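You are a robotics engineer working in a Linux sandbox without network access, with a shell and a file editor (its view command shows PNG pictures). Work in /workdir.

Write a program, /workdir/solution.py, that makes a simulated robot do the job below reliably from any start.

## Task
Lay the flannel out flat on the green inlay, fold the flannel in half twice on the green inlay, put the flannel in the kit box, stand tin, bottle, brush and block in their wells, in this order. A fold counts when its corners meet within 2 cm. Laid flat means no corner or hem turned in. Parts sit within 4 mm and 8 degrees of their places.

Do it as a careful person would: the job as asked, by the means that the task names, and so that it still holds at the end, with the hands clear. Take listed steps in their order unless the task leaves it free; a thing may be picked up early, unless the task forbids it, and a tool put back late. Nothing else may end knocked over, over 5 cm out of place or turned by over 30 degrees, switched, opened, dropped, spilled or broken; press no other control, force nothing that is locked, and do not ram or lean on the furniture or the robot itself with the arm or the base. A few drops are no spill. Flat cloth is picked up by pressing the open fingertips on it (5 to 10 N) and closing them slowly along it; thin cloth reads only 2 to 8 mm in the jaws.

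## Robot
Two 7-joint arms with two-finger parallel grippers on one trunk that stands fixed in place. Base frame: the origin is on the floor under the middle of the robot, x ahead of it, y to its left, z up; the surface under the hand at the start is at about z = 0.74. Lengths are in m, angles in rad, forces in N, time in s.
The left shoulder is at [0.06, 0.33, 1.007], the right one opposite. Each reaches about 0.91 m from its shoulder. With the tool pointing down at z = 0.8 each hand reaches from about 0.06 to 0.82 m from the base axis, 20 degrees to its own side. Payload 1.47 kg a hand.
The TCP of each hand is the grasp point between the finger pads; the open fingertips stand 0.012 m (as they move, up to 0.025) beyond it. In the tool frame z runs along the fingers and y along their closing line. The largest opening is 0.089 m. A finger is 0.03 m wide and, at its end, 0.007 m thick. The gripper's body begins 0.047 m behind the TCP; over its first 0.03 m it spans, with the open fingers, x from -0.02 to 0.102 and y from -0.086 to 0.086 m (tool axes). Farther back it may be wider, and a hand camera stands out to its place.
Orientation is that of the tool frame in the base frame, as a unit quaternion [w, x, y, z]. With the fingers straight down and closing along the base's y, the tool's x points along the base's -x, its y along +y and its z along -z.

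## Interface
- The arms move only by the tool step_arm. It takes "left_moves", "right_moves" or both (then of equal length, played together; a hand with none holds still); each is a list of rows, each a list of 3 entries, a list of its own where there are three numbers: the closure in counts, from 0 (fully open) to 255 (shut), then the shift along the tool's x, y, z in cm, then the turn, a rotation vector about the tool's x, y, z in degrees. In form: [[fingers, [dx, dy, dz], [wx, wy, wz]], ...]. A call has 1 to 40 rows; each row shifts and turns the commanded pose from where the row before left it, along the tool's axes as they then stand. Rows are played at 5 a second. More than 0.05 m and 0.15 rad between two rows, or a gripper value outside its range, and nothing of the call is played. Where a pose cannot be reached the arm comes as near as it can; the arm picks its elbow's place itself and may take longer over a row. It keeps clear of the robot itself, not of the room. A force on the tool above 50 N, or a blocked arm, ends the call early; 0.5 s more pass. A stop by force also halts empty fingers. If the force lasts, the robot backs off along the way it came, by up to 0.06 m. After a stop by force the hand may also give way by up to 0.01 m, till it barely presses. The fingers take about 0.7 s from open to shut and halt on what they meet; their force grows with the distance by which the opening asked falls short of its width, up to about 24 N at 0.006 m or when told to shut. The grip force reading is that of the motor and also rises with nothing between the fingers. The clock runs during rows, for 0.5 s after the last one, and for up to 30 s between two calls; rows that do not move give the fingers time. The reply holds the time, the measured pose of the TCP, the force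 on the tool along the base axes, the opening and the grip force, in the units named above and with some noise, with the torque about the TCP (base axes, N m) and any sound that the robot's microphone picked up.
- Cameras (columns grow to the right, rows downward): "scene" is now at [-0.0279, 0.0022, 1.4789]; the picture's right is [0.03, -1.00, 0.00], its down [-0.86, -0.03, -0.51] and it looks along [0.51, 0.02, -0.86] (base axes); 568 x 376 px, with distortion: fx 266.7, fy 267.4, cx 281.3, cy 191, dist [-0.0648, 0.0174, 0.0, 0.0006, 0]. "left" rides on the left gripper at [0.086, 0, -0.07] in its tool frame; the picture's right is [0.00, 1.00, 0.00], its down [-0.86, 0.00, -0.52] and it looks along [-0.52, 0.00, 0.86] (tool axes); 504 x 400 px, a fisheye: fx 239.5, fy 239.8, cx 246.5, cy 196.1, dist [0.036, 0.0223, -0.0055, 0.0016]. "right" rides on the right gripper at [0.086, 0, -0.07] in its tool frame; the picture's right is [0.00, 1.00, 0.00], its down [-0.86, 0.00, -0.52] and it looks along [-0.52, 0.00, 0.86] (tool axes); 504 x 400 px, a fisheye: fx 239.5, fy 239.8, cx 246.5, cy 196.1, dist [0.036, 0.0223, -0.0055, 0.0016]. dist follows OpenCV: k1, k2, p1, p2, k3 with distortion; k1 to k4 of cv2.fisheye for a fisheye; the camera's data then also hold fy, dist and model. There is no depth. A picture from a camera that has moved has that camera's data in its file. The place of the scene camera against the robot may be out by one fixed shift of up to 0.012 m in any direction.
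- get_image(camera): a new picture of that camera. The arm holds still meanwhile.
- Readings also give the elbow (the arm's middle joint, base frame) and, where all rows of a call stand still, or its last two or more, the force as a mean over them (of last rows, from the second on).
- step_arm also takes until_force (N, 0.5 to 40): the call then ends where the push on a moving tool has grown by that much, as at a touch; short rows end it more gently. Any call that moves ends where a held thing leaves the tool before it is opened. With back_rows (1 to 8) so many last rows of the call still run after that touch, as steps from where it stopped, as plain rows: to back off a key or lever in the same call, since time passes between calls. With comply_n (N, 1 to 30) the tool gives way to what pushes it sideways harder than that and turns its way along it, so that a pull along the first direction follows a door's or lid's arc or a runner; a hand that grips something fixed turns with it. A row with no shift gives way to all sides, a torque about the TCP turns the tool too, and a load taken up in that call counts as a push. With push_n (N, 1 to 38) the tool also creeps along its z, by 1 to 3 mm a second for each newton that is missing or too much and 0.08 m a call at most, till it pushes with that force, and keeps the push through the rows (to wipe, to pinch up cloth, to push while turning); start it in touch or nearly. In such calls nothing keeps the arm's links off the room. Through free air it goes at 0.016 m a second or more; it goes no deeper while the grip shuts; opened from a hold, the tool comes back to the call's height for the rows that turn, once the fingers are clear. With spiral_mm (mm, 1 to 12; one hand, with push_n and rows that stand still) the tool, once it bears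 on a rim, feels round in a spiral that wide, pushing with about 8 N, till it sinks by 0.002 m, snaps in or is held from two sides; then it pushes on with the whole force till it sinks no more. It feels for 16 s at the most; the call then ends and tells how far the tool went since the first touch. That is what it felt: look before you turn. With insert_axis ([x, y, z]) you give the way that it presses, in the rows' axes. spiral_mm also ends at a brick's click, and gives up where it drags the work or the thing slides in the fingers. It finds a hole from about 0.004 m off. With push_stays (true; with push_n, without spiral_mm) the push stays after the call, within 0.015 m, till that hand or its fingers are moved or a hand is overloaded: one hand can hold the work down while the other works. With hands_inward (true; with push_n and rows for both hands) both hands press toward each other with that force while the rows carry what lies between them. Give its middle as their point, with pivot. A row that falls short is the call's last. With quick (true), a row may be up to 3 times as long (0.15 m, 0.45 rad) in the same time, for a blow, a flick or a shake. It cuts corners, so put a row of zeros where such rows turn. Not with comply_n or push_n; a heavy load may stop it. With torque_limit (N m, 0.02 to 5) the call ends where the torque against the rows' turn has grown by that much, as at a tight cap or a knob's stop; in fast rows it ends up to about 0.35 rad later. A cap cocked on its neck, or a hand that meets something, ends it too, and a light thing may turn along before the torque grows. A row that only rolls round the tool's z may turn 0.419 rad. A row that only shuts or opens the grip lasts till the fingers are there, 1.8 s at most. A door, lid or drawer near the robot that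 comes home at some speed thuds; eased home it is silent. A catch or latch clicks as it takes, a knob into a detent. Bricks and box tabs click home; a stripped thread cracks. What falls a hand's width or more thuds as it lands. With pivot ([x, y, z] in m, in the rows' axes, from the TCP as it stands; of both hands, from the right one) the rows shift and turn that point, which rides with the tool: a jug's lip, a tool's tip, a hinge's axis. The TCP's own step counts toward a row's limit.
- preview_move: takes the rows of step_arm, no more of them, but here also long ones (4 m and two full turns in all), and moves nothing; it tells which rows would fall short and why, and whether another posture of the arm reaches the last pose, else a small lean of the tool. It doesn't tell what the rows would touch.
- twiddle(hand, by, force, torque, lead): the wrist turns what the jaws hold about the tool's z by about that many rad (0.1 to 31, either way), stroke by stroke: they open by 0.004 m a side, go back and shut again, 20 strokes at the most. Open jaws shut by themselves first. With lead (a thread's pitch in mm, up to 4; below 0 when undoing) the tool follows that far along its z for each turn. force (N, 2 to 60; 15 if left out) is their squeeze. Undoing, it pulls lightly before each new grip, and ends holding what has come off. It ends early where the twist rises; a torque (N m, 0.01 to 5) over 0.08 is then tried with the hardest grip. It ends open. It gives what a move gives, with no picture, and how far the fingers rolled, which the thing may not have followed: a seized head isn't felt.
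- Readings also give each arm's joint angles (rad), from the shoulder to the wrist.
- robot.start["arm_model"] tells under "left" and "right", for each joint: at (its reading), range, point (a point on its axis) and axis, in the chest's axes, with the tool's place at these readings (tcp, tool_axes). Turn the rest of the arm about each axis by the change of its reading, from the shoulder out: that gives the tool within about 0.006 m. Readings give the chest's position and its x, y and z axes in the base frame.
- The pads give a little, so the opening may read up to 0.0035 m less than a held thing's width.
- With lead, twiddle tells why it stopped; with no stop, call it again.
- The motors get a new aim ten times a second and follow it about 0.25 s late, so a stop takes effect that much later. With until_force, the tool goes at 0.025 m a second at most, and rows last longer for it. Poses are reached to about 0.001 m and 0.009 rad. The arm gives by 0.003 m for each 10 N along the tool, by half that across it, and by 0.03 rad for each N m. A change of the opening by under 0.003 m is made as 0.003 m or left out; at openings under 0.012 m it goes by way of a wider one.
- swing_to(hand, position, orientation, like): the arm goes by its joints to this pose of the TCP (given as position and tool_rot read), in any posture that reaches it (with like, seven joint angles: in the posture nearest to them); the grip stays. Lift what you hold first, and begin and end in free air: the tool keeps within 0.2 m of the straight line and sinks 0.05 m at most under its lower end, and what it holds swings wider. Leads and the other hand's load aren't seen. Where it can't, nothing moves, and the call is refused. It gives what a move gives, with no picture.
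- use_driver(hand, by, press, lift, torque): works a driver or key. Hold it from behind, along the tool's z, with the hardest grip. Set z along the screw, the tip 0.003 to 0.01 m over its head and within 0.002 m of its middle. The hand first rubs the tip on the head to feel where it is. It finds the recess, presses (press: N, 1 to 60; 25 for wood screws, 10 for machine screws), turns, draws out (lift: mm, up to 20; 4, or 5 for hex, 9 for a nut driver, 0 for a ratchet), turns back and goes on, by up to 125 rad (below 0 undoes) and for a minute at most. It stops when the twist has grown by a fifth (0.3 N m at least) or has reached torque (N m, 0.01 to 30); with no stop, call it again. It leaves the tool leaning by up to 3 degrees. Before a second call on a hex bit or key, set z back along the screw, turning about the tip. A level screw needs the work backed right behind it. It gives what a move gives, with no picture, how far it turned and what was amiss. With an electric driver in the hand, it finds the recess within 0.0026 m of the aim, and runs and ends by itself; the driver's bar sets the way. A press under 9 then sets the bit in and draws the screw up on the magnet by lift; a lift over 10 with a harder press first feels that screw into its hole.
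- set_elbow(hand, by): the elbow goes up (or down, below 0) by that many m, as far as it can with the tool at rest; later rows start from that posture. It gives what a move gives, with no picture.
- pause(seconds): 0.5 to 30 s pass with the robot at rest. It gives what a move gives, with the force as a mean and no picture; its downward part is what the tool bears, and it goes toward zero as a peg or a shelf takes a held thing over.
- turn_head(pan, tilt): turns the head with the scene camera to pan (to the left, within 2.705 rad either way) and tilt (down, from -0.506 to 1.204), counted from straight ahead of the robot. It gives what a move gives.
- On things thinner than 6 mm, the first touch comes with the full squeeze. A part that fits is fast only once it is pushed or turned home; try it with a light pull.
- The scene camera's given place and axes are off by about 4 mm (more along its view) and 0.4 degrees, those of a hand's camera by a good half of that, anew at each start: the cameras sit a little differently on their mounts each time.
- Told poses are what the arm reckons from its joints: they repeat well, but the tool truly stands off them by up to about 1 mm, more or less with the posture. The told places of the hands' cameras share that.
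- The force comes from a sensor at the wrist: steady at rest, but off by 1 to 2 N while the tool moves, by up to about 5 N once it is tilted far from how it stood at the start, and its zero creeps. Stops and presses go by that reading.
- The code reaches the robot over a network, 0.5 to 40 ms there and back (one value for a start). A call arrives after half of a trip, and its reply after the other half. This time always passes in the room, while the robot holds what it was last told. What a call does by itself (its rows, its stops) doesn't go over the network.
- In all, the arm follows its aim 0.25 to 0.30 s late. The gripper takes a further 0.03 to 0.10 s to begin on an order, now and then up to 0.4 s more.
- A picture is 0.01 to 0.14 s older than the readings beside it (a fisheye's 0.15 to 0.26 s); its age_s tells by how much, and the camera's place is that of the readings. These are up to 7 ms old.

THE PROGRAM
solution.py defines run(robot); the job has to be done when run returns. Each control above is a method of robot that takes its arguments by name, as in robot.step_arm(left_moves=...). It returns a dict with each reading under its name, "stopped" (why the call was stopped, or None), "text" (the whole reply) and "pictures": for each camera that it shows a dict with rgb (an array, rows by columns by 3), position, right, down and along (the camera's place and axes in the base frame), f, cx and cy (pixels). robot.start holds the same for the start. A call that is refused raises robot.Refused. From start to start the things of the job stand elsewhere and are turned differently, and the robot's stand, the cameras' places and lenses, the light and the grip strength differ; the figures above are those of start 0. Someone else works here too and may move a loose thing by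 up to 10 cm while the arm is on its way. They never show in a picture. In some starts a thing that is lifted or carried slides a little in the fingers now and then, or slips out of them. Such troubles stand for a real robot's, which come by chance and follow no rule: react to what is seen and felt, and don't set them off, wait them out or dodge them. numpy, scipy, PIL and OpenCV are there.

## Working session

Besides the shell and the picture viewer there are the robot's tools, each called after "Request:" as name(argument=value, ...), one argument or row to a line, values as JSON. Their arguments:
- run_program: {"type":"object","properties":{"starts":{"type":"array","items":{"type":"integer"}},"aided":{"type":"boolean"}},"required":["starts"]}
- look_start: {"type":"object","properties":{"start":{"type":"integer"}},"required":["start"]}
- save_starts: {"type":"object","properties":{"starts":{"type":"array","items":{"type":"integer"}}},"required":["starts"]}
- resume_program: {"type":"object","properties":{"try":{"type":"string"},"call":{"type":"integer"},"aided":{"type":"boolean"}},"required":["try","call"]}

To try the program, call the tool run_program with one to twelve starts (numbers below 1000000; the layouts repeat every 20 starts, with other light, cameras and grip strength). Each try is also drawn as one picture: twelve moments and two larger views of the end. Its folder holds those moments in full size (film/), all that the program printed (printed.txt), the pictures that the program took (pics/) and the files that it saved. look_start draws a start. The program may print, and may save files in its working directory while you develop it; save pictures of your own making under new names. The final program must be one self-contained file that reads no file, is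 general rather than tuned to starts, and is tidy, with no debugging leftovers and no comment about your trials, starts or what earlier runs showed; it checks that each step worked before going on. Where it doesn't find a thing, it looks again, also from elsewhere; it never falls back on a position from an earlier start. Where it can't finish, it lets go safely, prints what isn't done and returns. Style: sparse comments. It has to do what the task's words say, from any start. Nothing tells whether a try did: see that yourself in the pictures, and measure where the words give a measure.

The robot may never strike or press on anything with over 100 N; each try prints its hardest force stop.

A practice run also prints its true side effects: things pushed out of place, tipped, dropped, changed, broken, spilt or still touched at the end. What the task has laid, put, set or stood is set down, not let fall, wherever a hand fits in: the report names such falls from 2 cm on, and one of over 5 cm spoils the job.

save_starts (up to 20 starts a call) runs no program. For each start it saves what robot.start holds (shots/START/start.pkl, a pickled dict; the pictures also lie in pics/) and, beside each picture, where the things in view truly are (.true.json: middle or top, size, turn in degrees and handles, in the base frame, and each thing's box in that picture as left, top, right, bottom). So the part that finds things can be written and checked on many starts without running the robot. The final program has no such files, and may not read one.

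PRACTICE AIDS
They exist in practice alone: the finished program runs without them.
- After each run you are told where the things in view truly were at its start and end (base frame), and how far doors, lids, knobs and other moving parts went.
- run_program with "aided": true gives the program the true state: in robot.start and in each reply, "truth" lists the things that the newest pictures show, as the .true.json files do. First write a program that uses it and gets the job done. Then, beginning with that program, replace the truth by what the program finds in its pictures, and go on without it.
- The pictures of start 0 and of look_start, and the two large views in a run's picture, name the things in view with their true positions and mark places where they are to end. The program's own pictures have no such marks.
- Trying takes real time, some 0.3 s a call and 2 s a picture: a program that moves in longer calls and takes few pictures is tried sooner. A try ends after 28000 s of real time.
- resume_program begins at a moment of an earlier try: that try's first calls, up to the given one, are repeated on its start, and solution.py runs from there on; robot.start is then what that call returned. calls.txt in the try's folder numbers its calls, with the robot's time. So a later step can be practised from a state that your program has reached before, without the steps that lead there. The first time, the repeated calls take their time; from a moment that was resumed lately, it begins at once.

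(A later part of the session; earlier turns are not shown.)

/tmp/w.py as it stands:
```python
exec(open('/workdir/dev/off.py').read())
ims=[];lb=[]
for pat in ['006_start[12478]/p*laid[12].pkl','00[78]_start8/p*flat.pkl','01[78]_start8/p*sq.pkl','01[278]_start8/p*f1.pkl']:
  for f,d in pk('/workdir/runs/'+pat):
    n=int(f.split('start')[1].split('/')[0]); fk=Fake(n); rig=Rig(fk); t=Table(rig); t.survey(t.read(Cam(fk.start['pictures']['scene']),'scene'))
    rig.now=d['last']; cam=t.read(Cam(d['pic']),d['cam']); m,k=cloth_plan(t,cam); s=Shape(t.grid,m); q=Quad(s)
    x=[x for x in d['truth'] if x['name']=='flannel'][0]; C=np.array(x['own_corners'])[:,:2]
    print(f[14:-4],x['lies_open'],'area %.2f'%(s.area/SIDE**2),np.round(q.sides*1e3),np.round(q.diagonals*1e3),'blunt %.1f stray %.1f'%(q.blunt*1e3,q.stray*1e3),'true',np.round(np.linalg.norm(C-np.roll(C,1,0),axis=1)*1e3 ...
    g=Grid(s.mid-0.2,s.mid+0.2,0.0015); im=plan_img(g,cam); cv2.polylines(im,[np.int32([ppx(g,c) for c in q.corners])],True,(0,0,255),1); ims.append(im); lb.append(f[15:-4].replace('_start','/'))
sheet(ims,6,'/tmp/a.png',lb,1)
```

```bash
cd /workdir; cat dev/g.py; cat dev/cn.py; cat dev/s.py; cat dev/w.py
```

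```text
import sys,re,glob,pickle,numpy as np,json
def rows(run):
    L=open(run+'/log.txt').read().split('\n')
    for i,l in enumerate(L):
        if l.startswith('NOTE gather'):
            n=int(l.split()[2]); 
            j=max(k for k in range(i) if 'get_image right' in L[k]); m=int(L[j].split()[1])
            f=glob.glob(run+'/p%03d_*.pkl'%(m-1))
            if not f: continue
            p=pickle.load(open(f[0],'rb')); t=[x for x in p['truth'] if x['name']=='flannel']
            if not t: continue
            C=np.array(t[0]['own_corners'])
            P=[np.array(json.loads(x)) for x in re.findall(r'[lr] (\[[^\]]*\])',L[j+2])]
            w=re.findall(r'w([0-9.]+)/',L[j+2])
            e=(P[0]-P[1])[:2]; e/=np.linalg.norm(e); a=np.array([e[1],-e[0]])
            U=1e3*(C[:,:2]-P[0][:2])@a; V=1e3*(C[:,:2]-P[0][:2])@e
            near=np.where(U<0)[0]; far=np.where(U>0)[0]
            if len(near)!=2: continue
            near=near[np.argsort(-C[near,2])]; 
            far=[[k for k in far if (k-n_)%2][0] for n_ in near]
            fin=[x for x in L[i:i+25] if x.startswith('NOTE fold2')]
            s=''
            if fin:
                F=np.array(json.loads(fin[0][fin[0].index('[['):])); s=fin[0][11:17]+' x '+str([int(F[k,0]) for k in(near[0],near[1],far[1],far[0])])+' y '+str([int(F[k,1]) for k in(near[0],near[1],far[1],far[0])])+' z '+str([int(F[k,2]) for k in(near[0],near[1],far[1],far[0])])
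            print(run[5:],'outer mid %+.0f len %.0f  inner mid %+.0f len %.0f'%((U[near[0]]+U[far[0]])/2,U[far[0]]-U[near[0]],(U[near[1]]+U[far[1]])/2,U[far[1]]-U[near[1]]),'v',[int(V[k]) for k in(near[0],near[1],far[1],far[0])],'z',[int(1e3*(C[k,2]-.74)) for k in(near[0],near[1],far[1],far[0])],w,l[11:],s)
for r in sorted(glob.glob('runs/'+sys.argv[1])): rows(r)
exec(open('/workdir/dev/off.py').read())
# close-up ortho of folded stacks: cn.py run:call[:staterun] ...
ims=[];lb=[]
for a in sys.argv[1:]:
    p=a.split(':'); run=glob.glob('runs/'+p[0]+'*')[0]; st=glob.glob('runs/'+(p[2] if len(p)>2 else p[0])+'*')[0]
    t,_=saved(st); d=pickle.load(open(glob.glob(run+'/p%03d_*.pkl'%int(p[1]))[0],'rb')); t.rig.now=d['last']; c=t.read(Cam(d['pic']),d['cam'])
    x=[x for x in d['truth'] or [] if x['name']=='flannel']; C=np.array(x[0]['own_corners']); m=C.mean(0)[:2]+(0.075,-0.075)
    g=Grid(m-0.12,m+0.12,0.0005); z=C[:,2].mean(); im=plan_img(g,c,z)
    for k,q in enumerate(C): cv2.circle(im,ppx(g,q),3,(0,0,255),1); cv2.putText(im,str(k),np.add(ppx(g,q),4),0,0.4,(255,0,0))
    mask=cloth_plan(t,c,z-0.74)[0]
    if mask.any():
        s=Shape(t.grid,mask); cv2.polylines(im,[np.int32([ppx(g,q) for q in Quad(s).corners])],True,(255,0,255),1)
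        for q in s.line: cv2.circle(im,ppx(g,q),0,(0,0,0),1)
    ims.append(im); lb.append(a)
sheet(ims,min(3,len(ims)),'/tmp/a.png',lb,1)
exec(open('/workdir/dev/off.py').read())
# ortho views centred on the cloth: s.py run half cell cols start:call,call ...
r=sys.argv[1]; half=float(sys.argv[2]); cell=float(sys.argv[3]); cols=int(sys.argv[4]); ims=[];lb=[]
for a in sys.argv[5:]:
    n,cs=a.split(':')
    for c in cs.split(','):
        d=pickle.load(open(glob.glob('runs/%s_start%s/p%03d_*.pkl'%(r,n,int(c)))[0],'rb')); x=[x for x in d['truth'] if x['name']=='flannel'][0]
        g=np.array(x['centre'][:2]); grid=Grid(g-half,g+half,cell); i=plan_img(grid,Cam(d['pic']),x['centre'][2])
        i=np.clip((i.astype(float)-50)*1.4,0,255).astype(np.uint8)
        for k,p in enumerate(x['own_corners']): cv2.circle(i,ppx(grid,p),3,(0,0,255),1); cv2.putText(i,str(k),np.add(ppx(grid,p),4),0,0.45,(255,0,0))
        ims.append(i); lb.append('%s/%s'%(n,c))
sheet(ims,cols,'/tmp/a.png',lb,1)
exec(open('/workdir/dev/off.py').read())
# last overview of each round, one row per start
r=sys.argv[1]; cols=int(sys.argv[2]); starts=sys.argv[3].split(','); scale=float(sys.argv[4]) if len(sys.argv)>4 else 0.6; first=int(sys.argv[5]) if len(sys.argv)>5 else 1
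ims=[];lb=[]
for n in starts:
    run='runs/%s_start%s'%(r,n); g=np.array(truth(int(n)%20)['green inlay']['top'][:2]); grid=Grid(g-[0.26,0.25],g+[0.23,0.25],0.0013); row=[]
    calls=[int(l.split()[1]) for l in open(run+'/log.txt') if l.startswith('VIEW')]
    for c in calls[first:first+cols]:
        fs=glob.glob(run+'/p%03d_*.pkl'%c)
        if not fs: continue
        d=pickle.load(open(fs[0],'rb')); i=plan_img(grid,Cam(d['pic']))
        for x in d['truth'] or []:
            if x['name']=='flannel':
                for k,p in enumerate(x['own_corners']): cv2.circle(i,ppx(grid,p),4,(0,0,255),1); cv2.putText(i,str(k),np.add(ppx(grid,p),4),0,0.5,(255,0,0))
        row.append((i,'%s/%d'%(n,c)))
    row+=[(np.zeros((9,9,3),np.uint8),'')]*(cols-len(row)); ims+=[x[0] for x in row]; lb+=[x[1] for x in row]
sheet(ims,cols if cols>5 else 2*cols,'/tmp/a.png',lb,scale)
```

```bash
cd /workdir; python dev/g.py '062_*'; echo; python dev/g.py '05[3-8]_*'; grep -h -A22 "FOLDED 1" runs/062_start81/log.txt | cut -c1-260
```

```text
053_start60 outer mid +1 len 316  inner mid -2 len 314 v [25, 18, 29, 23] z [4, 1, 1, 3] ['0.0156', '0.0148']  121 True [0.0027, 0.0031] xy 34  x [1, -19, 7, 11] y [6, -14, 6, 3] z [9, 1, 4, 1]
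053_start61 outer mid -8 len 314  inner mid -3 len 315 v [19, 17, 23, 27] z [6, 3, 1, 3] ['0.0172', '0.0183']  108 True [0.0032, 0.0024] xy 45  x [-5, -12, -4, 19] y [-9, -16, 8, 16] z [12, 5, 4, 6]
053_start62 outer mid -8 len 316  inner mid -1 len 313 v [24, 24, 18, 18] z [3, 3, 9, 1] ['0.018', '0.0189']  137 True [0.0025, 0.0065] xy 32  x [-19, 3, 13, 4] y [2, 5, 1, -8] z [3, 1, 1, 1]
053_start63 outer mid -1 len 314  inner mid +7 len 313 v [26, 24, 14, 19] z [2, 1, 1, 4] ['0.0152', '0.0168']  132 True [0.0028, 0.0024] xy 15  x [-3, -4, -4, 10] y [4, -3, -2, 3] z [3, 2, 1, 2]
053_start65 outer mid -2 len 318  inner mid +2 len 315 v [31, 29, 16, 16] z [1, 1, 1, 4] ['0.0175', '0.0149']  175 True [0.0056, 0.0059] xy 12  x [1, -2, -3, 5] y [7, -1, -4, -2] z [2, 3, 3, 1]
053_start67 outer mid -5 len 312  inner mid +2 len 313 v [22, 19, 19, 18] z [7, 1, 4, 12] ['0.0168', '0.0159']  158 True [0.0032, 0.0027] xy 20  x [-3, -5, -5, 12] y [2, -6, -1, 4] z [8, 2, 1, 1]
053_start68 outer mid -2 len 314  inner mid +4 len 303 v [19, 4, 31, 12] z [7, 0, 2, 16] ['0.0176', '0.0176']  141 True [0.0027, 0.0036] xy 36  x [-4, 5, -6, 4] y [-2, -20, 14, 6] z [10, 3, 3, 1]
053_start69 outer mid +1 len 303  inner mid -1 len 311 v [26, 19, 29, 1] z [7, 1, 3, 7] ['0.0178', '0.0168']  169 True [0.0084, 0.0028] xy 52  x [15, -17, -11, 11] y [24, -17, 2, -9] z [6, 2, 4, 0]
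053_start70 outer mid -5 len 309  inner mid +2 len 315 v [28, 23, 11, 14] z [4, 2, 1, 1] ['0.0179', '0.0173']  145 True [0.0028, 0.0044] xy 33  x [1, 3, -18, 15] y [1, -4, 3, 0] z [11, 8, 1, 2]
FOLDED 1 True
# 128 step_arm  t=234.7 (5)   l [0.4423, 0.2127, 0.8608] F[-0.1, -0.6, 0.3] w0.0624/0.1 r [0.4908, 0.1093, 0.8595] F[-0.1, -0.2, 0.5] w0.0619/0.2
# 129 get_image left t=None (1)  
# 130 get_image right t=None (2)  
# 131 step_arm  t=236.3 (4)   l [0.4436, 0.2121, 0.7665] F[-0.1, -0.2, 0.1] w0.0624/0.1 r [0.4907, 0.1095, 0.7676] F[0.3, 0.1, 0.6] w0.0619/0.1
# 132 step_arm  t=238.8 (20)   l [0.4454, 0.2099, 0.7697] F[-1.2, -0.9, 11.1] w0.0237/1.5 r [0.4907, 0.1124, 0.7693] F[-2.2, -0.8, 10.5] w0.0237/1.5
# 133 step_arm  t=239.9 (8) stopped in row 2 (left hand): the held thing left the tool; the commanded pose is now the measured one  l [0.4427, 0.2112, 0.7716] F[0.0, -0.5, 0.2] w0.0231/0.0 r [0.4896, 0.1101, 0.7703] F[0.0, -0.4, 0.5] w0.0231/0.1
# 134 step_arm  t=245.8 (62)   l [0.4427, 0.2121, 0.8012] F[0.0, -0.6, 0.1] w0.0023/28.3 r [0.4891, 0.1099, 0.8006] F[-0.3, -0.2, 0.4] w0.0036/7.8
NOTE gather 134 True [0.0023, 0.0036]
NOTE flat
# 135 step_arm  t=249.7 (42)   l [0.2798, 0.1639, 0.9288] F[0.4, -0.6, 0.3] w0.0023/28.2 r [0.2804, 0.0522, 0.9284] F[0.0, -0.1, 0.3] w0.0036/7.5
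# 136 step_arm  t=253.3 (40)   l [0.5349, 0.1633, 0.775] F[0.6, 0.1, 1.0] w0.0023/27.4 r [0.5338, 0.0515, 0.7734] F[-0.4, -0.4, 0.6] w0.0036/7.9
# 137 step_arm  t=255.3 (12)   l [0.5552, 0.1637, 0.8752] F[0.9, 0.5, 0.7] w0.0224/0.0 r [0.554, 0.0513, 0.874] F[-0.2, -0.6, 0.5] w0.0224/0.1
DRAPE 137 True
# 138 step_arm  t=257.0 (4)   l [0.5133, 0.1651, 0.8322] F[0.3, -0.3, 0.5] w0.0/21.0 r [0.5141, 0.0504, 0.8314] F[0.0, -0.1, 0.5] w0.0/23.1
# 139 step_arm  t=259.4 (11)   l [0.5453, 0.1662, 0.7742] F[-0.1, -0.5, 0.7] w0.0/20.4 r [0.5453, 0.0498, 0.7753] F[-0.2, 0.4, 0.4] w0.0/22.4
# 140 step_arm  t=260.5 (6)   l [0.5444, 0.1655, 0.8448] F[0.4, -0.4, 0.5] w0.0/21.1 r [0.5451, 0.0502, 0.8452] F[-0.3, 0.3, 0.6] w0.0/23.0
# 141 step_arm  t=262.5 (4)   r [0.3989, -0.2309, 0.991] F[-0.1, 0.3, 0.6] w0.0408/0.0
# 142 step_arm  t=264.9 (4)   l [0.3925, 0.1076, 0.9162] F[0.1, -0.1, 0.0] w0.0408/0.0
# 143 get_image left t=None (2)  
VIEW 143 area 0.28 sides [171, 182, 152, 149] diag [229, 232] blunt 19 stray 14 | open 0.28 d [24, 8, 51, 36, 17, 57] 
NOTE fold2 xy 57 3d 57 [[2, -2, 9], [12, 18, 1], [7, 14, 5], [-21, -29, 2]] stagger 2.62
# 144 step_arm  t=266.7 (4)   l [0.395, 0.1933, 0.8596] F[0.1, 0.0, 0.4] w0.0476/0.0Traceback (most recent call last):
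  File "/workdir/dev/g.py", line 26, in <module>
    for r in sorted(glob.glob('runs/'+sys.argv[1])): rows(r)
                                                     ~~~~^^^
  File "/workdir/dev/g.py", line 24, in rows
    F=np.array(json.loads(fin[0][fin[0].index('[['):])); s=fin[0][11:17]+' x '+str([int(F[k,0]) for k in(near[0],near[1],far[1],far[0])])+' y '+str([int(F[k,1]) for k in(near[0],near[1],far[1],far[0])])+' z '+str([int(F[k,2]) for k in(near[0],near[1],far[1],far[0])])
               ~~~~~~~~~~^^^^^^^^^^^^^^^^^^^^^^^^^^^^^
    return _default_decoder.decode(s)
           ~~~~~~~~~~~~~~~~~~~~~~~^^^
    raise JSONDecodeError("Extra data", s, end)
json.decoder.JSONDecodeError: Extra data: line 1 column 51 (char 50)
```

```bash
cd /workdir; python dev/cn.py 062_start72:248 062_start73:226 062_start75:139 062_start76:133 062_start79:188 062_start80:141 062_start81:143 062_start82:125 062_start83:130
```

```text
(no output)
```

View /tmp/a.png

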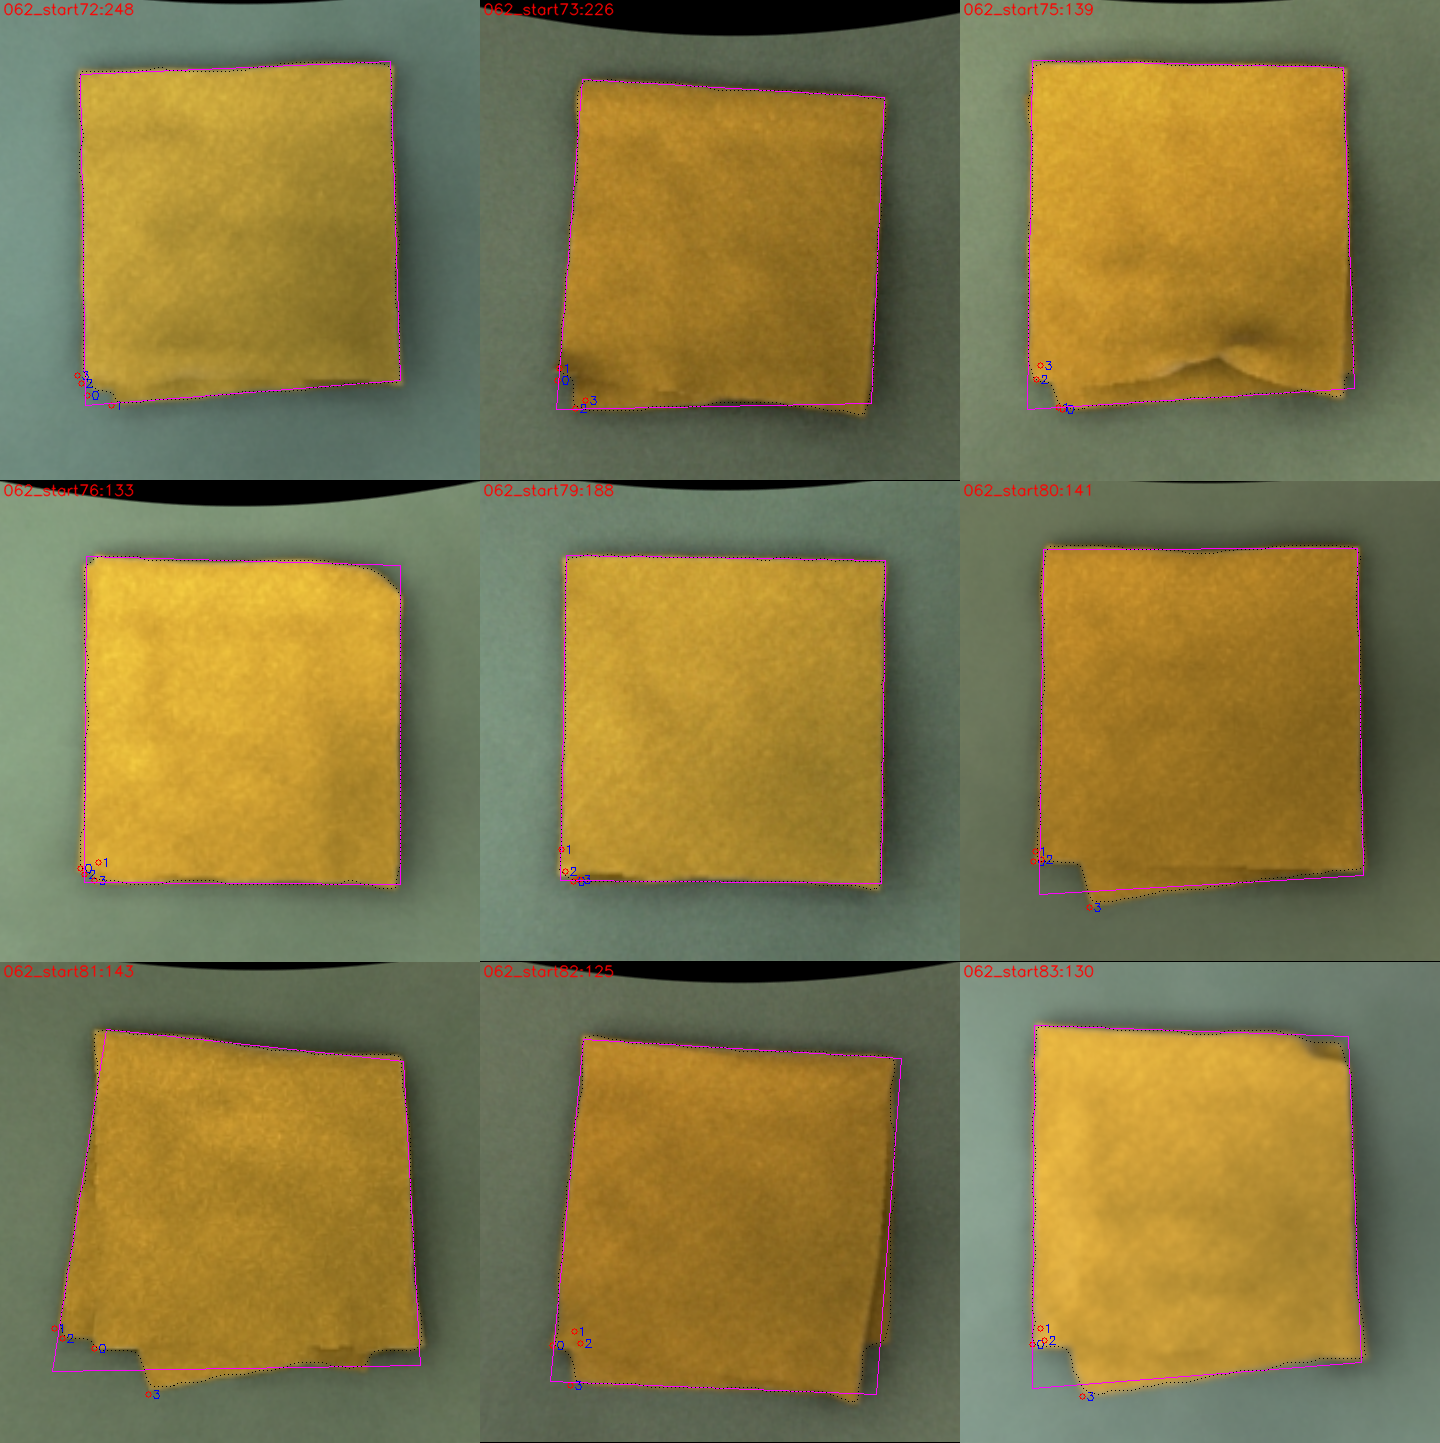

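```bash
cd /workdir; sed -i "s/json.loads(fin\[0\]\[fin\[0\].index('\[\['):\])/json.loads(fin[0][fin[0].index('[['):fin[0].index(']]')+2])/" dev/g.py; python dev/g.py '062_*'; echo; python dev/g.py '05[4-8]_*'; cat dev/y4.py; cat dev/param.py; ls dev; ls runs | sed 's/_start.*//' | uniq -c | tail -20 | tr '\n' ' '
```

```text
062_start72 outer mid -0 len 312  inner mid -0 len 311 v [29, 26, 27, 27] z [5, 4, 6, 7] ['0.0211', '0.0211']  239 True [0.0033, 0.0041] xy 23  x [3, -8, -3, 7] y [4, -11, 1, 6] z [5, 12, 2, 1]
062_start73 outer mid +6 len 309  inner mid -4 len 317 v [24, 18, 15, 17] z [14, 2, 1, 10] ['0.0248', '0.0241']  217 True [0.0027, 0.0037] xy 22  x [10, -10, -6, 5] y [5, -3, -8, 6] z [17, 13, 9, 3]
062_start75 outer mid +2 len 314  inner mid -1 len 313 v [26, 26, 19, 16] z [1, 1, 2, 2] ['0.0221', '0.0213']  130 True [0.0028, 0.0031] xy 25  x [-8, 6, 13, -9] y [-4, 7, 5, -6] z [2, 3, 3, 1]
062_start76 outer mid +0 len 311  inner mid -1 len 316 v [22, 17, 31, 19] z [5, 3, 6, 8] ['0.0245', '0.0215']  124 True [0.0032, 0.0032] xy 9 3 x [1, -5, -2, 4] y [4, -3, 2, -5] z [10, 8, 4, 1]
062_start77 outer mid +2 len 309  inner mid +8 len 291 v [26, 9, 18, 20] z [5, 1, 3, 4] ['0.0248', '0.0236']  231 True [0.0031, 0.004] xy 71  x [-21, -14, -8, 42] y [11, -8, 19, -21] z [5, 0, 1, 0]
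062_start79 outer mid -1 len 316  inner mid +3 len 314 v [25, 23, 15, 18] z [3, 1, 1, 8] ['0.023', '0.0212']  179 True [0.0029, 0.0036] xy 17  x [-1, -5, -6, 11] y [2, -5, -2, 4] z [9, 6, 5, 1]
062_start80 outer mid +3 len 317  inner mid -1 len 317 v [30, 26, 25, 28] z [6, 2, 2, 2] ['0.0224', '0.0218']  132 True [0.0029, 0.0029] xy 39  x [4, -19, 5, 9] y [8, -20, 4, 7] z [8, 3, 2, 2]
062_start81 outer mid +1 len 316  inner mid -1 len 318 v [26, 19, 24, 26] z [6, 2, 1, 6] ['0.0237', '0.0237']  134 True [0.0023, 0.0036] xy 57  x [2, -21, 7, 12] y [-2, -29, 14, 18] z [9, 2, 5, 1]
062_start82 outer mid +2 len 313  inner mid -1 len 316 v [23, 24, 26, 29] z [9, 1, 1, 5] ['0.0221', '0.0212']  116 True [0.0023, 0.0087] xy 27  x [3, -17, 4, 10] y [8, -1, -6, -3] z [10, 1, 5, 1]
062_start83 outer mid -0 len 307  inner mid +3 len 314 v [28, 27, 21, 20] z [3, 2, 1, 12] ['0.0227', '0.0213']  121 True [0.0024, 0.0077] xy 40  x [4, -22, 6, 12] y [9, -16, 3, 5] z [5, 1, 6, 1]

# fold 2 (+ pat, box) with the source's code from a once-folded moment
P=dict(run='048_start47',shift=0.0,box=True)
exec(open('/workdir/dev/param.py').read())
def cor(tag,rig=None,cams=('left',)):
    for c in cams if rig else (): snap(rig,c,tag)
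    f=true('flannel')
    if not f: log(tag,None); return
    C=np.array(f['own_corners']); log('C',tag,'xy %.0f'%(1e3*max(norm((a-b)[:2]) for a in C for b in C)),np.round(1e3*(C-(0,0,.74))).astype(int).tolist(),'top',f['top_z'],[rig.width(h) for h in HANDS] if rig else ''); return C
_drape=Flannel.drape
def drape(self,shape,spots,*a):
    e=unit(np.subtract(*spots[0])); STATE['e']=e
    return _drape(self,shape,[[x+P['shift']*across(e) for x in s] for s in spots],*a)
Flannel.drape=drape
_g=Pincers.gather
def gather(self,tries):
    C0=cor('before'); r=_g(self,tries); C1=cor('pinched',self.rig,HANDS)
    if C0 is not None and C1 is not None: log('along',np.round(1e3*(C1-C0)[:,:2]@across(STATE['e'])))
    return r
Pincers.gather=gather
_pat=Flannel.pat
def pat(self,*a):
    cor('laid',self.rig); _pat(self,*a)
Flannel.pat=pat
_pr=Pincers.press
def press(self,hands,op,*a,**k):
    if op is LOOSENING: cor('down',self.rig)
    _pr(self,hands,op,*a,**k)
    cor('loose' if op is LOOSENING else 'ridge',self.rig)
Pincers.press=press
def run(robot):
    rig,t,sc=boot2(robot,P['run']); fl=Flannel(sc); hands=fl.hands; log(P)
    shape=fl.overview(fl.home+(0.01,0),0.42,0.005)
    shape=fl.fold_twice(shape); cor('fold2'); fl.is_folded(shape,2)
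    if P['box']:
        fl.into_box(shape); shape=fl.overview(sc.box.world(Box.BAY),0.3,0.016); cor('box'); fl.is_in_box(shape)
    print(*[l for l in open('log.txt') if not l.startswith(('#','   ','{','C before'))],sep='')
def _g(self,tries):
    W=P.get('W',0.062); poses=tries[0]
    self.descend(poses,W)
    if P.get('up'):
        self.press(HANDS,[W,W,*np.linspace(W,P['stop'],7)],P.get('F',10)); self.lift(HANDS,P['up'],rest=1); now=self.poses()
        self.rig.move(self.ways([self.raised(now,0.0,P.get('shut',0.0))]*4+[self.raised(now,0.03)]*2))
    else:
        self.press(HANDS,[W,W,*np.linspace(W,0.0135,7),*[P.get('shut',0.0)]*3],P.get('F',10)); self.lift(HANDS,0.04,rest=2)
    return True
Pincers.holding=lambda s,hands=HANDS:all(s.rig.opening[h]<0.01 and s.rig.width(h)>0.0007 for h in hands)
_go=Pincers.go
def go(self,*a,**k):
    r=_go(self,*a,**k)
    if k.get('rest'): cor('hang',self.rig)
    return r
Pincers.go=go
P.update(n=1,W=0.048,close=0.028,box=True)
base.py
c.py
cam.py
cn.py
dry.py
drycloth.py
dryrun.py
dryy.py
e1.py
e10.py
e11.py
e12.py
e13.py
e14.py
e15.py
e16.py
e17.py
e2.py
e3.py
e4.py
e5.py
e6.py
e7.py
e8.py
e9.py
g.py
g1.py
h2.py
h3.py
harness.py
items.py
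k.py
k2.py
kin.py
mkstate.py
noitems.py
off.py
p1.py
param.py
plancheck.py
pv.py
s.py
sp.py
st.py
tools.py
v.py
w.py
x1.py
x10.py
x11.py
x12.py
x13.py
x14.py
x2.py
x3.py
x4.py
x5.py
x6.py
x7.py
x8.py
x9.py
y1.py
y2.py
y3.py
y4.py
z1.py
      1 043       1 044       1 045       1 046      12 047      12 048       1 049       1 050       1 051       1 052      12 053       1 054       1 055       1 056       1 057       1 058       1 059       1 060       1 061      12 062 
```

```bash
cd /workdir; for r in 049 050 051 052 054 055 056 057 058; do echo "== $r"; grep -hE "^(\{|C |along|NOTE)" runs/${r}_*/log.txt | cut -c1-200; done; head -5 runs/062_start81/calls.txt; ls runs/062_start81 | grep -v pkl
```

```text
== 049
{'run': '048_start47', 'W': 0.075, 'F': 10, 'inset': 0.015, 'box': True, 'dz': -0.012, 'SW': 0.036}
C once xy 318 [[293, 211, 6], [299, 210, 4], [582, 343, 1], [578, 343, 3]]
C pinched xy 235 [[332, 233, 6], [336, 231, 4], [547, 328, 1], [538, 326, 4]]
along hem [-45.0, -42.0, 38.0, 43.0] z0 [0.746, 0.744, 0.741, 0.743]
C hang xy 30 [[286, 228, 40], [295, 223, 35], [305, 213, 33], [315, 220, 45]]
C fold2 xy 25 [[422, 231, 6], [422, 226, 4], [425, 206, 1], [439, 217, 1]]
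C box xy 15 [[345, -51, 13], [345, -53, 11], [342, -63, 8], [342, -66, 7]]
== 050
{'run': '048_start47', 'W': 0.075, 'F': 10, 'inset': 0.015, 'box': False, 'dz': -0.012, 'SW': 0.036, 'far': 0.144, 'shift': 0.002, 'lay': 'edge', 'roll': 0, 'grow': 0.0, 'apart': 15}
C once xy 318 [[293, 211, 6], [299, 210, 4], [582, 343, 1], [578, 343, 3]]
C pinched xy 230 [[340, 237, 6], [346, 237, 4], [552, 327, 1], [545, 326, 4]]
along hem [-54.0, -54.0, 34.0, 37.0]
C hang xy 27 [[152, 233, 80], [158, 227, 80], [163, 212, 50], [177, 223, 65]]
C down xy 29 [[438, 234, 9], [442, 229, 6], [416, 216, 2], [433, 224, 2]]
C fold2 xy 30 [[439, 233, 10], [442, 229, 6], [415, 216, 2], [433, 224, 3]]
== 051
{'run': '048_start47', 'W': 0.075, 'F': 10, 'inset': 0.015, 'box': False, 'dz': -0.012, 'SW': 0.036, 'far': 0.144, 'shift': 0.002, 'lay': 'flat', 'roll': 40, 'grow': 0.0, 'apart': 15}
C once xy 318 [[293, 211, 6], [299, 210, 4], [582, 343, 1], [578, 343, 3]]
C pinched xy 230 [[337, 241, 6], [341, 239, 4], [550, 328, 1], [544, 327, 3]]
along hem [-53.0, -50.0, 35.0, 38.0]
C hang xy 36 [[272, 234, 59], [283, 229, 54], [299, 212, 18], [306, 222, 36]]
C down xy 33 [[438, 235, 7], [437, 229, 6], [412, 215, 3], [441, 231, 1]]
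C fold2 xy 33 [[437, 235, 9], [437, 229, 8], [412, 215, 4], [441, 231, 1]]
== 052
{'run': '048_start47', 'W': 0.07, 'F': 10, 'inset': 0.015, 'box': False, 'dz': -0.012, 'SW': 0.036, 'far': 0.144, 'shift': 0.0, 'lay': 'flat', 'roll': 10, 'grow': 0.0, 'apart': 15, 'stop': 0.018, 'up'
C once xy 318 [[293, 211, 6], [299, 210, 4], [582, 343, 1], [578, 343, 3]]
C pinched xy 265 [[317, 225, 6], [323, 225, 4], [559, 334, 1], [555, 333, 4]]
along hem [-28.0, -28.0, 25.0, 25.0]
C hang xy 33 [[254, 236, 42], [262, 230, 40], [274, 226, 20], [287, 231, 34]]
C fold2 xy 18 [[394, 233, 12], [396, 229, 9], [381, 226, 3], [398, 233, 3]]
== 054
{'run': '048_start47', 'A': True, 'B': True, 'W': 0.04, 'tilt': 42, 'inset': 0.016, 'depth': 0.036, 'WB': 0.04, 'stay': 1.0, 'drag': -45, 'roll': 20}
C once xy 318 [[293, 211, 6], [299, 210, 4], [582, 343, 1], [578, 343, 3]] top 0.748
C hang xy 52 [[347, 309, 46], [328, 306, 42], [348, 285, 42], [379, 296, 43]] top 0.993
C fold2 xy 49 [[410, 252, 9], [385, 235, 8], [403, 248, 1], [424, 265, 5]] top 0.773
== 055
{'run': '048_start47', 'A': False, 'B': True, 'W': 0.04, 'tilt': 42, 'inset': 0.016, 'depth': 0.036, 'WB': 0.04, 'stay': 1.0, 'drag': -90, 'roll': 20}
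C once xy 318 [[293, 211, 6], [299, 210, 4], [582, 343, 1], [578, 343, 3]] top 0.748
C fold2 xy 25 [[396, 236, 9], [403, 235, 6], [401, 242, 1], [419, 245, 3]] top 0.77
== 056
{'run': '048_start47', 'pat': True, 'W': 0.07, 'F': 10, 'stub': 0.016, 'stop': 0.024, 'up': 0.008, 'box': True, 'side': 0.066}
C fold2 xy 25 [[396, 236, 9], [403, 235, 6], [401, 242, 1], [419, 245, 3]] top 0.77 
C pat xy 18 [[407, 242, 10], [410, 238, 8], [401, 243, 1], [419, 245, 2]] top 0.757 [0.0695, 0.0703]
C patted xy 18 [[407, 242, 10], [410, 238, 8], [401, 243, 1], [419, 245, 2]] top 0.757 
C ridge xy 18 [[431, 241, 6], [433, 236, 5], [425, 240, 1], [443, 242, 1]] top 0.776 [0.0244, 0.0248]
C pinched xy 15 [[460, 243, 6], [462, 238, 6], [455, 244, 1], [470, 243, 1]] top 0.809 [0.008, 0.0044]
C hang xy 27 [[269, -63, 95], [278, -68, 94], [288, -68, 79], [296, -66, 93]] top 0.935 [0.0076, 0.0044]
C down xy 15 [[337, -63, 15], [340, -68, 14], [329, -64, 7], [344, -65, 7]] top 0.792 [0.0076, 0.0044]
C box xy 14 [[337, -63, 15], [338, -68, 14], [328, -65, 7], [342, -65, 7]] top 0.783 
== 057
{'run': '048_start47', 'shift': 0.005, 'box': True}
C before xy 318 [[293, 211, 6], [299, 210, 4], [582, 343, 1], [578, 343, 3]] top 0.748 
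C ridge xy 279 [[314, 225, 5], [320, 224, 3], [569, 337, 1], [563, 336, 4]] top 0.77 [0.0248, 0.0239]
C pinched xy 252 [[322, 227, 6], [324, 222, 4], [555, 323, 1], [542, 322, 3]] top 0.8 [0.0023, 0.0036]
along [-33.0, -28.0, 33.0, 41.0]
C laid xy 24 [[390, 228, 9], [380, 213, 8], [379, 221, 2], [398, 229, 4]] top 0.765 [0.0229, 0.0225]
C fold2 xy 24 [[391, 228, 9], [380, 213, 8], [379, 221, 2], [398, 229, 4]] top 0.765 
C before xy 24 [[391, 228, 9], [380, 213, 8], [379, 221, 2], [398, 229, 4]] top 0.765 
C ridge xy 21 [[417, 234, 6], [403, 218, 8], [400, 225, 2], [418, 231, 3]] top 0.768 [0.0225, 0.0239]
C pinched xy 21 [[432, 229, 7], [419, 212, 10], [415, 221, 3], [431, 227, 3]] top 0.801 [0.0063, 0.0036]
along [-38.0, -35.0, -33.0, -29.0]
C down xy 21 [[327, -65, 13], [314, -81, 16], [312, -72, 13], [325, -69, 9]] top 0.783 [0.0063, 0.0036]
C loose xy 23 [[346, -69, 14], [330, -85, 16], [328, -76, 12], [341, -73, 9]] top 0.766 [0.08, 0.0804]
C box xy 23 [[346, -69, 15], [330, -85, 17], [328, -76, 12], [341, -73, 9]] top 0.766 
== 058
{'run': '048_start47', 'shift': 0.005, 'box': False}
C before xy 318 [[293, 211, 6], [299, 210, 4], [582, 343, 1], [578, 343, 3]] top 0.748 
C ridge xy 273 [[315, 216, 5], [319, 215, 4], [562, 333, 1], [551, 332, 3]] top 0.77 [0.0032, 0.0036]
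C pinched xy 248 [[324, 227, 6], [326, 222, 4], [552, 325, 1], [540, 325, 3]] top 0.803 [0.0032, 0.0032]
along [-35.0, -30.0, 35.0, 42.0]
C laid xy 25 [[390, 227, 8], [379, 212, 7], [378, 220, 1], [396, 231, 4]] top 0.767 [0.0225, 0.0225]
C fold2 xy 25 [[390, 227, 8], [379, 212, 7], [378, 220, 1], [396, 231, 4]] top 0.767 
1 4.0 s swing_to
2 8.5 s swing_to
3 9.6 s step_arm
4 11.2 s step_arm
5 11.2 s get_image
calls.txt
film
film.png
log.txt
pics
printed.txt
solution.py
```

```bash
cd /workdir; for s in 72 73 75 76 77 79 80 81 82 83; do echo "== $s"; grep -m1 -B4 "NOTE gather" runs/062_start$s/log.txt | sed 's/step_arm//; s/the commanded pose is now the measured one//' | cut -c1-230; done
```

```text
== 72
# 237   t=461.2 (17)   l [0.4502, 0.2694, 0.7702] F[-0.3, -0.1, 11.3] w0.0211/0.9 r [0.4958, 0.1733, 0.7686] F[-1.9, 0.6, 9.7] w0.0211/1.1
# 238   t=462.1 (7)   l [0.4477, 0.2698, 0.7726] F[0.0, 0.0, 0.0] w0.0207/0.1 r [0.495, 0.1709, 0.7686] F[-0.5, 0.7, 0.3] w0.0207/0.0
   SHORT {'left': 0.006, 'right': 0.008} ["left joints allow a turn about the tool's z of: [4.712, -1.571]", "right joints allow a turn about the tool's z of: [1.571, -5.411]"] [-0.024, 0.112, 0.152, 2.611, 0.644, 0.34, 1.543] [0.
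# 239   t=468.1 (42)   l [0.447, 0.2701, 0.8027] F[0.2, -0.1, 0.1] w0.0033/5.3 r [0.4952, 0.1712, 0.7995] F[-0.7, 0.1, 0.1] w0.0041/6.8
NOTE gather 239 True [0.0033, 0.0041]
== 73
# 214   t=412.6 (5)   l [0.4428, 0.2547, 0.7661] F[0.7, -0.1, 0.3] w0.0626/0.3 r [0.4918, 0.1538, 0.7661] F[-0.5, -0.5, 0.3] w0.0615/0.2
# 215   t=419.9 (50)   l [0.4443, 0.2542, 0.7693] F[0.0, -0.8, 10.3] w0.0248/0.5 r [0.4928, 0.157, 0.769] F[-1.0, -0.8, 10.1] w0.0241/0.1
# 216   t=421.0 (7) stopped in row 2 (left hand): the held thing left the tool;   l [0.4421, 0.255, 0.7713] F[0.1, 0.3, 0.2] w0.0245/0.1 r [0.4908, 0.155, 0.7693] F[-0.6, 0.1, 2.9] w0.0245/0.1
# 217   t=427.0 (45)   l [0.4418, 0.2549, 0.8011] F[0.5, 0.1, 0.5] w0.0027/21.2 r [0.4912, 0.1556, 0.8] F[-0.4, -0.6, 0.1] w0.0037/3.3
NOTE gather 217 True [0.0027, 0.0037]
== 75
# 128   t=248.8 (27)   l [0.4539, 0.1507, 0.7685] F[-1.9, -2.1, 10.2] w0.0221/2.1 r [0.5037, 0.0558, 0.769] F[0.2, 0.0, 10.8] w0.0213/1.2
# 129   t=249.7 (8)   l [0.4518, 0.1525, 0.7705] F[-0.7, -0.6, -0.7] w0.0213/0.2 r [0.5013, 0.0539, 0.7696] F[0.9, 1.0, 1.0] w0.0204/0.3
   SHORT {'left': 0.007, 'right': 0.008} ["left joints allow a turn about the tool's z of: [6.283, -1.222]", "right joints allow a turn about the tool's z of: [1.745, -5.411]"] [0.34, 0.194, 0.093, 2.532, 0.614, 0.253, 1.874] [0.2
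# 130   t=255.6 (44)   l [0.4515, 0.1526, 0.8008] F[-0.5, -0.9, -0.5] w0.0028/6.5 r [0.5012, 0.0533, 0.8003] F[0.5, 0.6, 0.0] w0.0031/6.8
NOTE gather 130 True [0.0028, 0.0031]
== 76
# 121   t=225.1 (5)   l [0.4969, 0.1727, 0.7667] F[-0.1, 0.7, 0.5] w0.0625/0.0 r [0.5408, 0.0712, 0.7674] F[-0.2, -0.3, 0.4] w0.062/0.0
# 122   t=227.9 (18)   l [0.4995, 0.1722, 0.7693] F[0.2, 0.3, 9.0] w0.0245/0.4 r [0.5413, 0.0743, 0.7688] F[-1.1, -0.5, 9.9] w0.0215/1.2
# 123   t=228.9 (7) stopped in row 2 (left hand): the held thing left the tool;   l [0.4968, 0.1732, 0.7721] F[0.1, 0.7, -0.1] w0.024/0.1 r [0.54, 0.0721, 0.7697] F[0.0, 0.0, 0.4] w0.0215/0.1
# 124   t=234.8 (45)   l [0.4964, 0.1728, 0.8021] F[0.3, 0.1, -0.4] w0.0032/21.9 r [0.5399, 0.0726, 0.8001] F[-0.2, 0.3, 0.7] w0.0032/2.9
NOTE gather 124 True [0.0032, 0.0032]
== 77
# 228   t=488.9 (5)   l [0.443, 0.2348, 0.7668] F[0.0, 0.3, -0.7] w0.0623/0.1 r [0.4914, 0.1349, 0.7674] F[0.2, -0.4, 0.6] w0.0617/0.0
# 229   t=491.4 (19)   l [0.4451, 0.2336, 0.7694] F[-1.4, -0.5, 11.2] w0.0248/0.9 r [0.4915, 0.1381, 0.7691] F[-1.3, -1.4, 9.7] w0.0236/0.7
# 230   t=492.4 (7) stopped in row 2 (left hand): the held thing left the tool;   l [0.4437, 0.2346, 0.7714] F[0.1, 0.1, -0.5] w0.0245/0.1 r [0.4912, 0.1355, 0.7697] F[0.3, -0.3, 0.0] w0.0232/0.1
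# 231   t=498.3 (42)   l [0.4436, 0.2347, 0.8014] F[0.4, 0.2, -0.7] w0.0031/20.2 r [0.4915, 0.1355, 0.7995] F[0.1, -0.6, -0.2] w0.004/3.4
NOTE gather 231 True [0.0031, 0.004]
== 79
# 177   t=337.8 (21)   l [0.4516, 0.2264, 0.769] F[-0.2, -1.1, 9.8] w0.023/1.5 r [0.5001, 0.1274, 0.7691] F[0.4, 0.4, 10.0] w0.0212/1.3
# 178   t=338.8 (8)   l [0.4485, 0.2272, 0.7709] F[-0.4, -0.3, -0.3] w0.0223/0.1 r [0.4979, 0.1255, 0.7695] F[-0.6, 0.5, 1.0] w0.0209/0.0
   SHORT {'left': 0.007, 'right': 0.008} ["left joints allow a turn about the tool's z of: [5.934, -1.396]", "right joints allow a turn about the tool's z of: [1.571, -5.411]"] [0.044, 0.134, 0.202, 2.601, 0.616, 0.295, 1.674] [0.
# 179   t=344.7 (48)   l [0.4484, 0.227, 0.8004] F[0.2, -0.4, -0.1] w0.0029/27.9 r [0.4975, 0.1254, 0.7995] F[-0.2, 0.3, 0.1] w0.0036/12.0
NOTE gather 179 True [0.0029, 0.0036]
== 80
# 129   t=226.9 (4)   l [0.445, 0.1306, 0.7662] F[0.3, -0.3, -0.6] w0.0624/0.1 r [0.4926, 0.0295, 0.7671] F[0.4, 0.5, 0.3] w0.0627/0.0
# 130   t=229.7 (18)   l [0.4468, 0.1288, 0.7701] F[-1.0, -1.5, 10.5] w0.0224/0.8 r [0.4929, 0.0323, 0.7693] F[-2.9, -0.7, 10.6] w0.0218/1.2
# 131   t=230.9 (9) stopped in row 2 (right hand): the held thing left the tool;   l [0.4447, 0.1304, 0.7722] F[0.5, -0.4, -1.0] w0.0221/0.0 r [0.4908, 0.0307, 0.7705] F[0.2, 0.0, 0.0] w0.024/0.3
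# 132   t=236.9 (52)   l [0.4443, 0.1307, 0.8018] F[0.4, -0.5, -0.9] w0.0029/8.9 r [0.4903, 0.0307, 0.8006] F[-0.4, 0.7, 0.0] w0.0029/25.5
NOTE gather 132 True [0.0029, 0.0029]
== 81
# 131   t=236.3 (4)   l [0.4436, 0.2121, 0.7665] F[-0.1, -0.2, 0.1] w0.0624/0.1 r [0.4907, 0.1095, 0.7676] F[0.3, 0.1, 0.6] w0.0619/0.1
# 132   t=238.8 (20)   l [0.4454, 0.2099, 0.7697] F[-1.2, -0.9, 11.1] w0.0237/1.5 r [0.4907, 0.1124, 0.7693] F[-2.2, -0.8, 10.5] w0.0237/1.5
# 133   t=239.9 (8) stopped in row 2 (left hand): the held thing left the tool;   l [0.4427, 0.2112, 0.7716] F[0.0, -0.5, 0.2] w0.0231/0.0 r [0.4896, 0.1101, 0.7703] F[0.0, -0.4, 0.5] w0.0231/0.1
# 134   t=245.8 (62)   l [0.4427, 0.2121, 0.8012] F[0.0, -0.6, 0.1] w0.0023/28.3 r [0.4891, 0.1099, 0.8006] F[-0.3, -0.2, 0.4] w0.0036/7.8
NOTE gather 134 True [0.0023, 0.0036]
== 82
# 113   t=197.8 (6)   l [0.4541, 0.0826, 0.7671] F[0.2, 0.3, 0.2] w0.0623/0.0 r [0.5006, -0.0201, 0.7662] F[-0.1, -0.1, 0.0] w0.0616/0.0
# 114   t=200.6 (25)   l [0.4568, 0.0806, 0.7698] F[-0.3, -0.4, 10.4] w0.0221/0.9 r [0.5025, -0.018, 0.769] F[-2.5, -1.2, 10.9] w0.0212/1.6
# 115   t=201.7 (8) stopped in row 2 (left hand): the held thing left the tool;   l [0.4544, 0.0823, 0.7714] F[0.0, 0.4, 0.0] w0.0244/0.1 r [0.5009, -0.0191, 0.7712] F[-0.2, 0.1, -0.2] w0.0207/0.0
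# 116   t=203.2 (15)   l [0.4543, 0.0823, 0.8012] F[-0.1, 0.0, -0.1] w0.0023/28.1 r [0.5012, -0.0186, 0.8015] F[-0.2, 0.0, -0.1] w0.0087/27.7
NOTE gather 116 True [0.0023, 0.0087]
== 83
# 118   t=219.2 (4)   l [0.4433, 0.202, 0.7663] F[-0.5, 0.6, 0.6] w0.0623/0.1 r [0.4916, 0.101, 0.7662] F[-0.1, 0.1, 0.3] w0.0623/0.2
# 119   t=222.1 (22)   l [0.4445, 0.2008, 0.7698] F[-0.7, -0.5, 7.8] w0.0227/0.6 r [0.4925, 0.1042, 0.7686] F[-1.6, -1.2, 11.3] w0.0213/1.4
# 120   t=223.2 (8) stopped in row 2 (left hand): the held thing left the tool;   l [0.4433, 0.202, 0.7736] F[-0.5, 0.7, 0.6] w0.0252/0.0 r [0.4911, 0.1021, 0.7689] F[0.2, 0.3, 1.3] w0.0206/0.1
# 121   t=224.7 (16)   l [0.443, 0.2023, 0.8032] F[-0.4, 0.5, 0.5] w0.0024/24.9 r [0.4906, 0.1021, 0.7994] F[-0.1, 0.3, 0.3] w0.0077/23.7
NOTE gather 121 True [0.0024, 0.0077]
```

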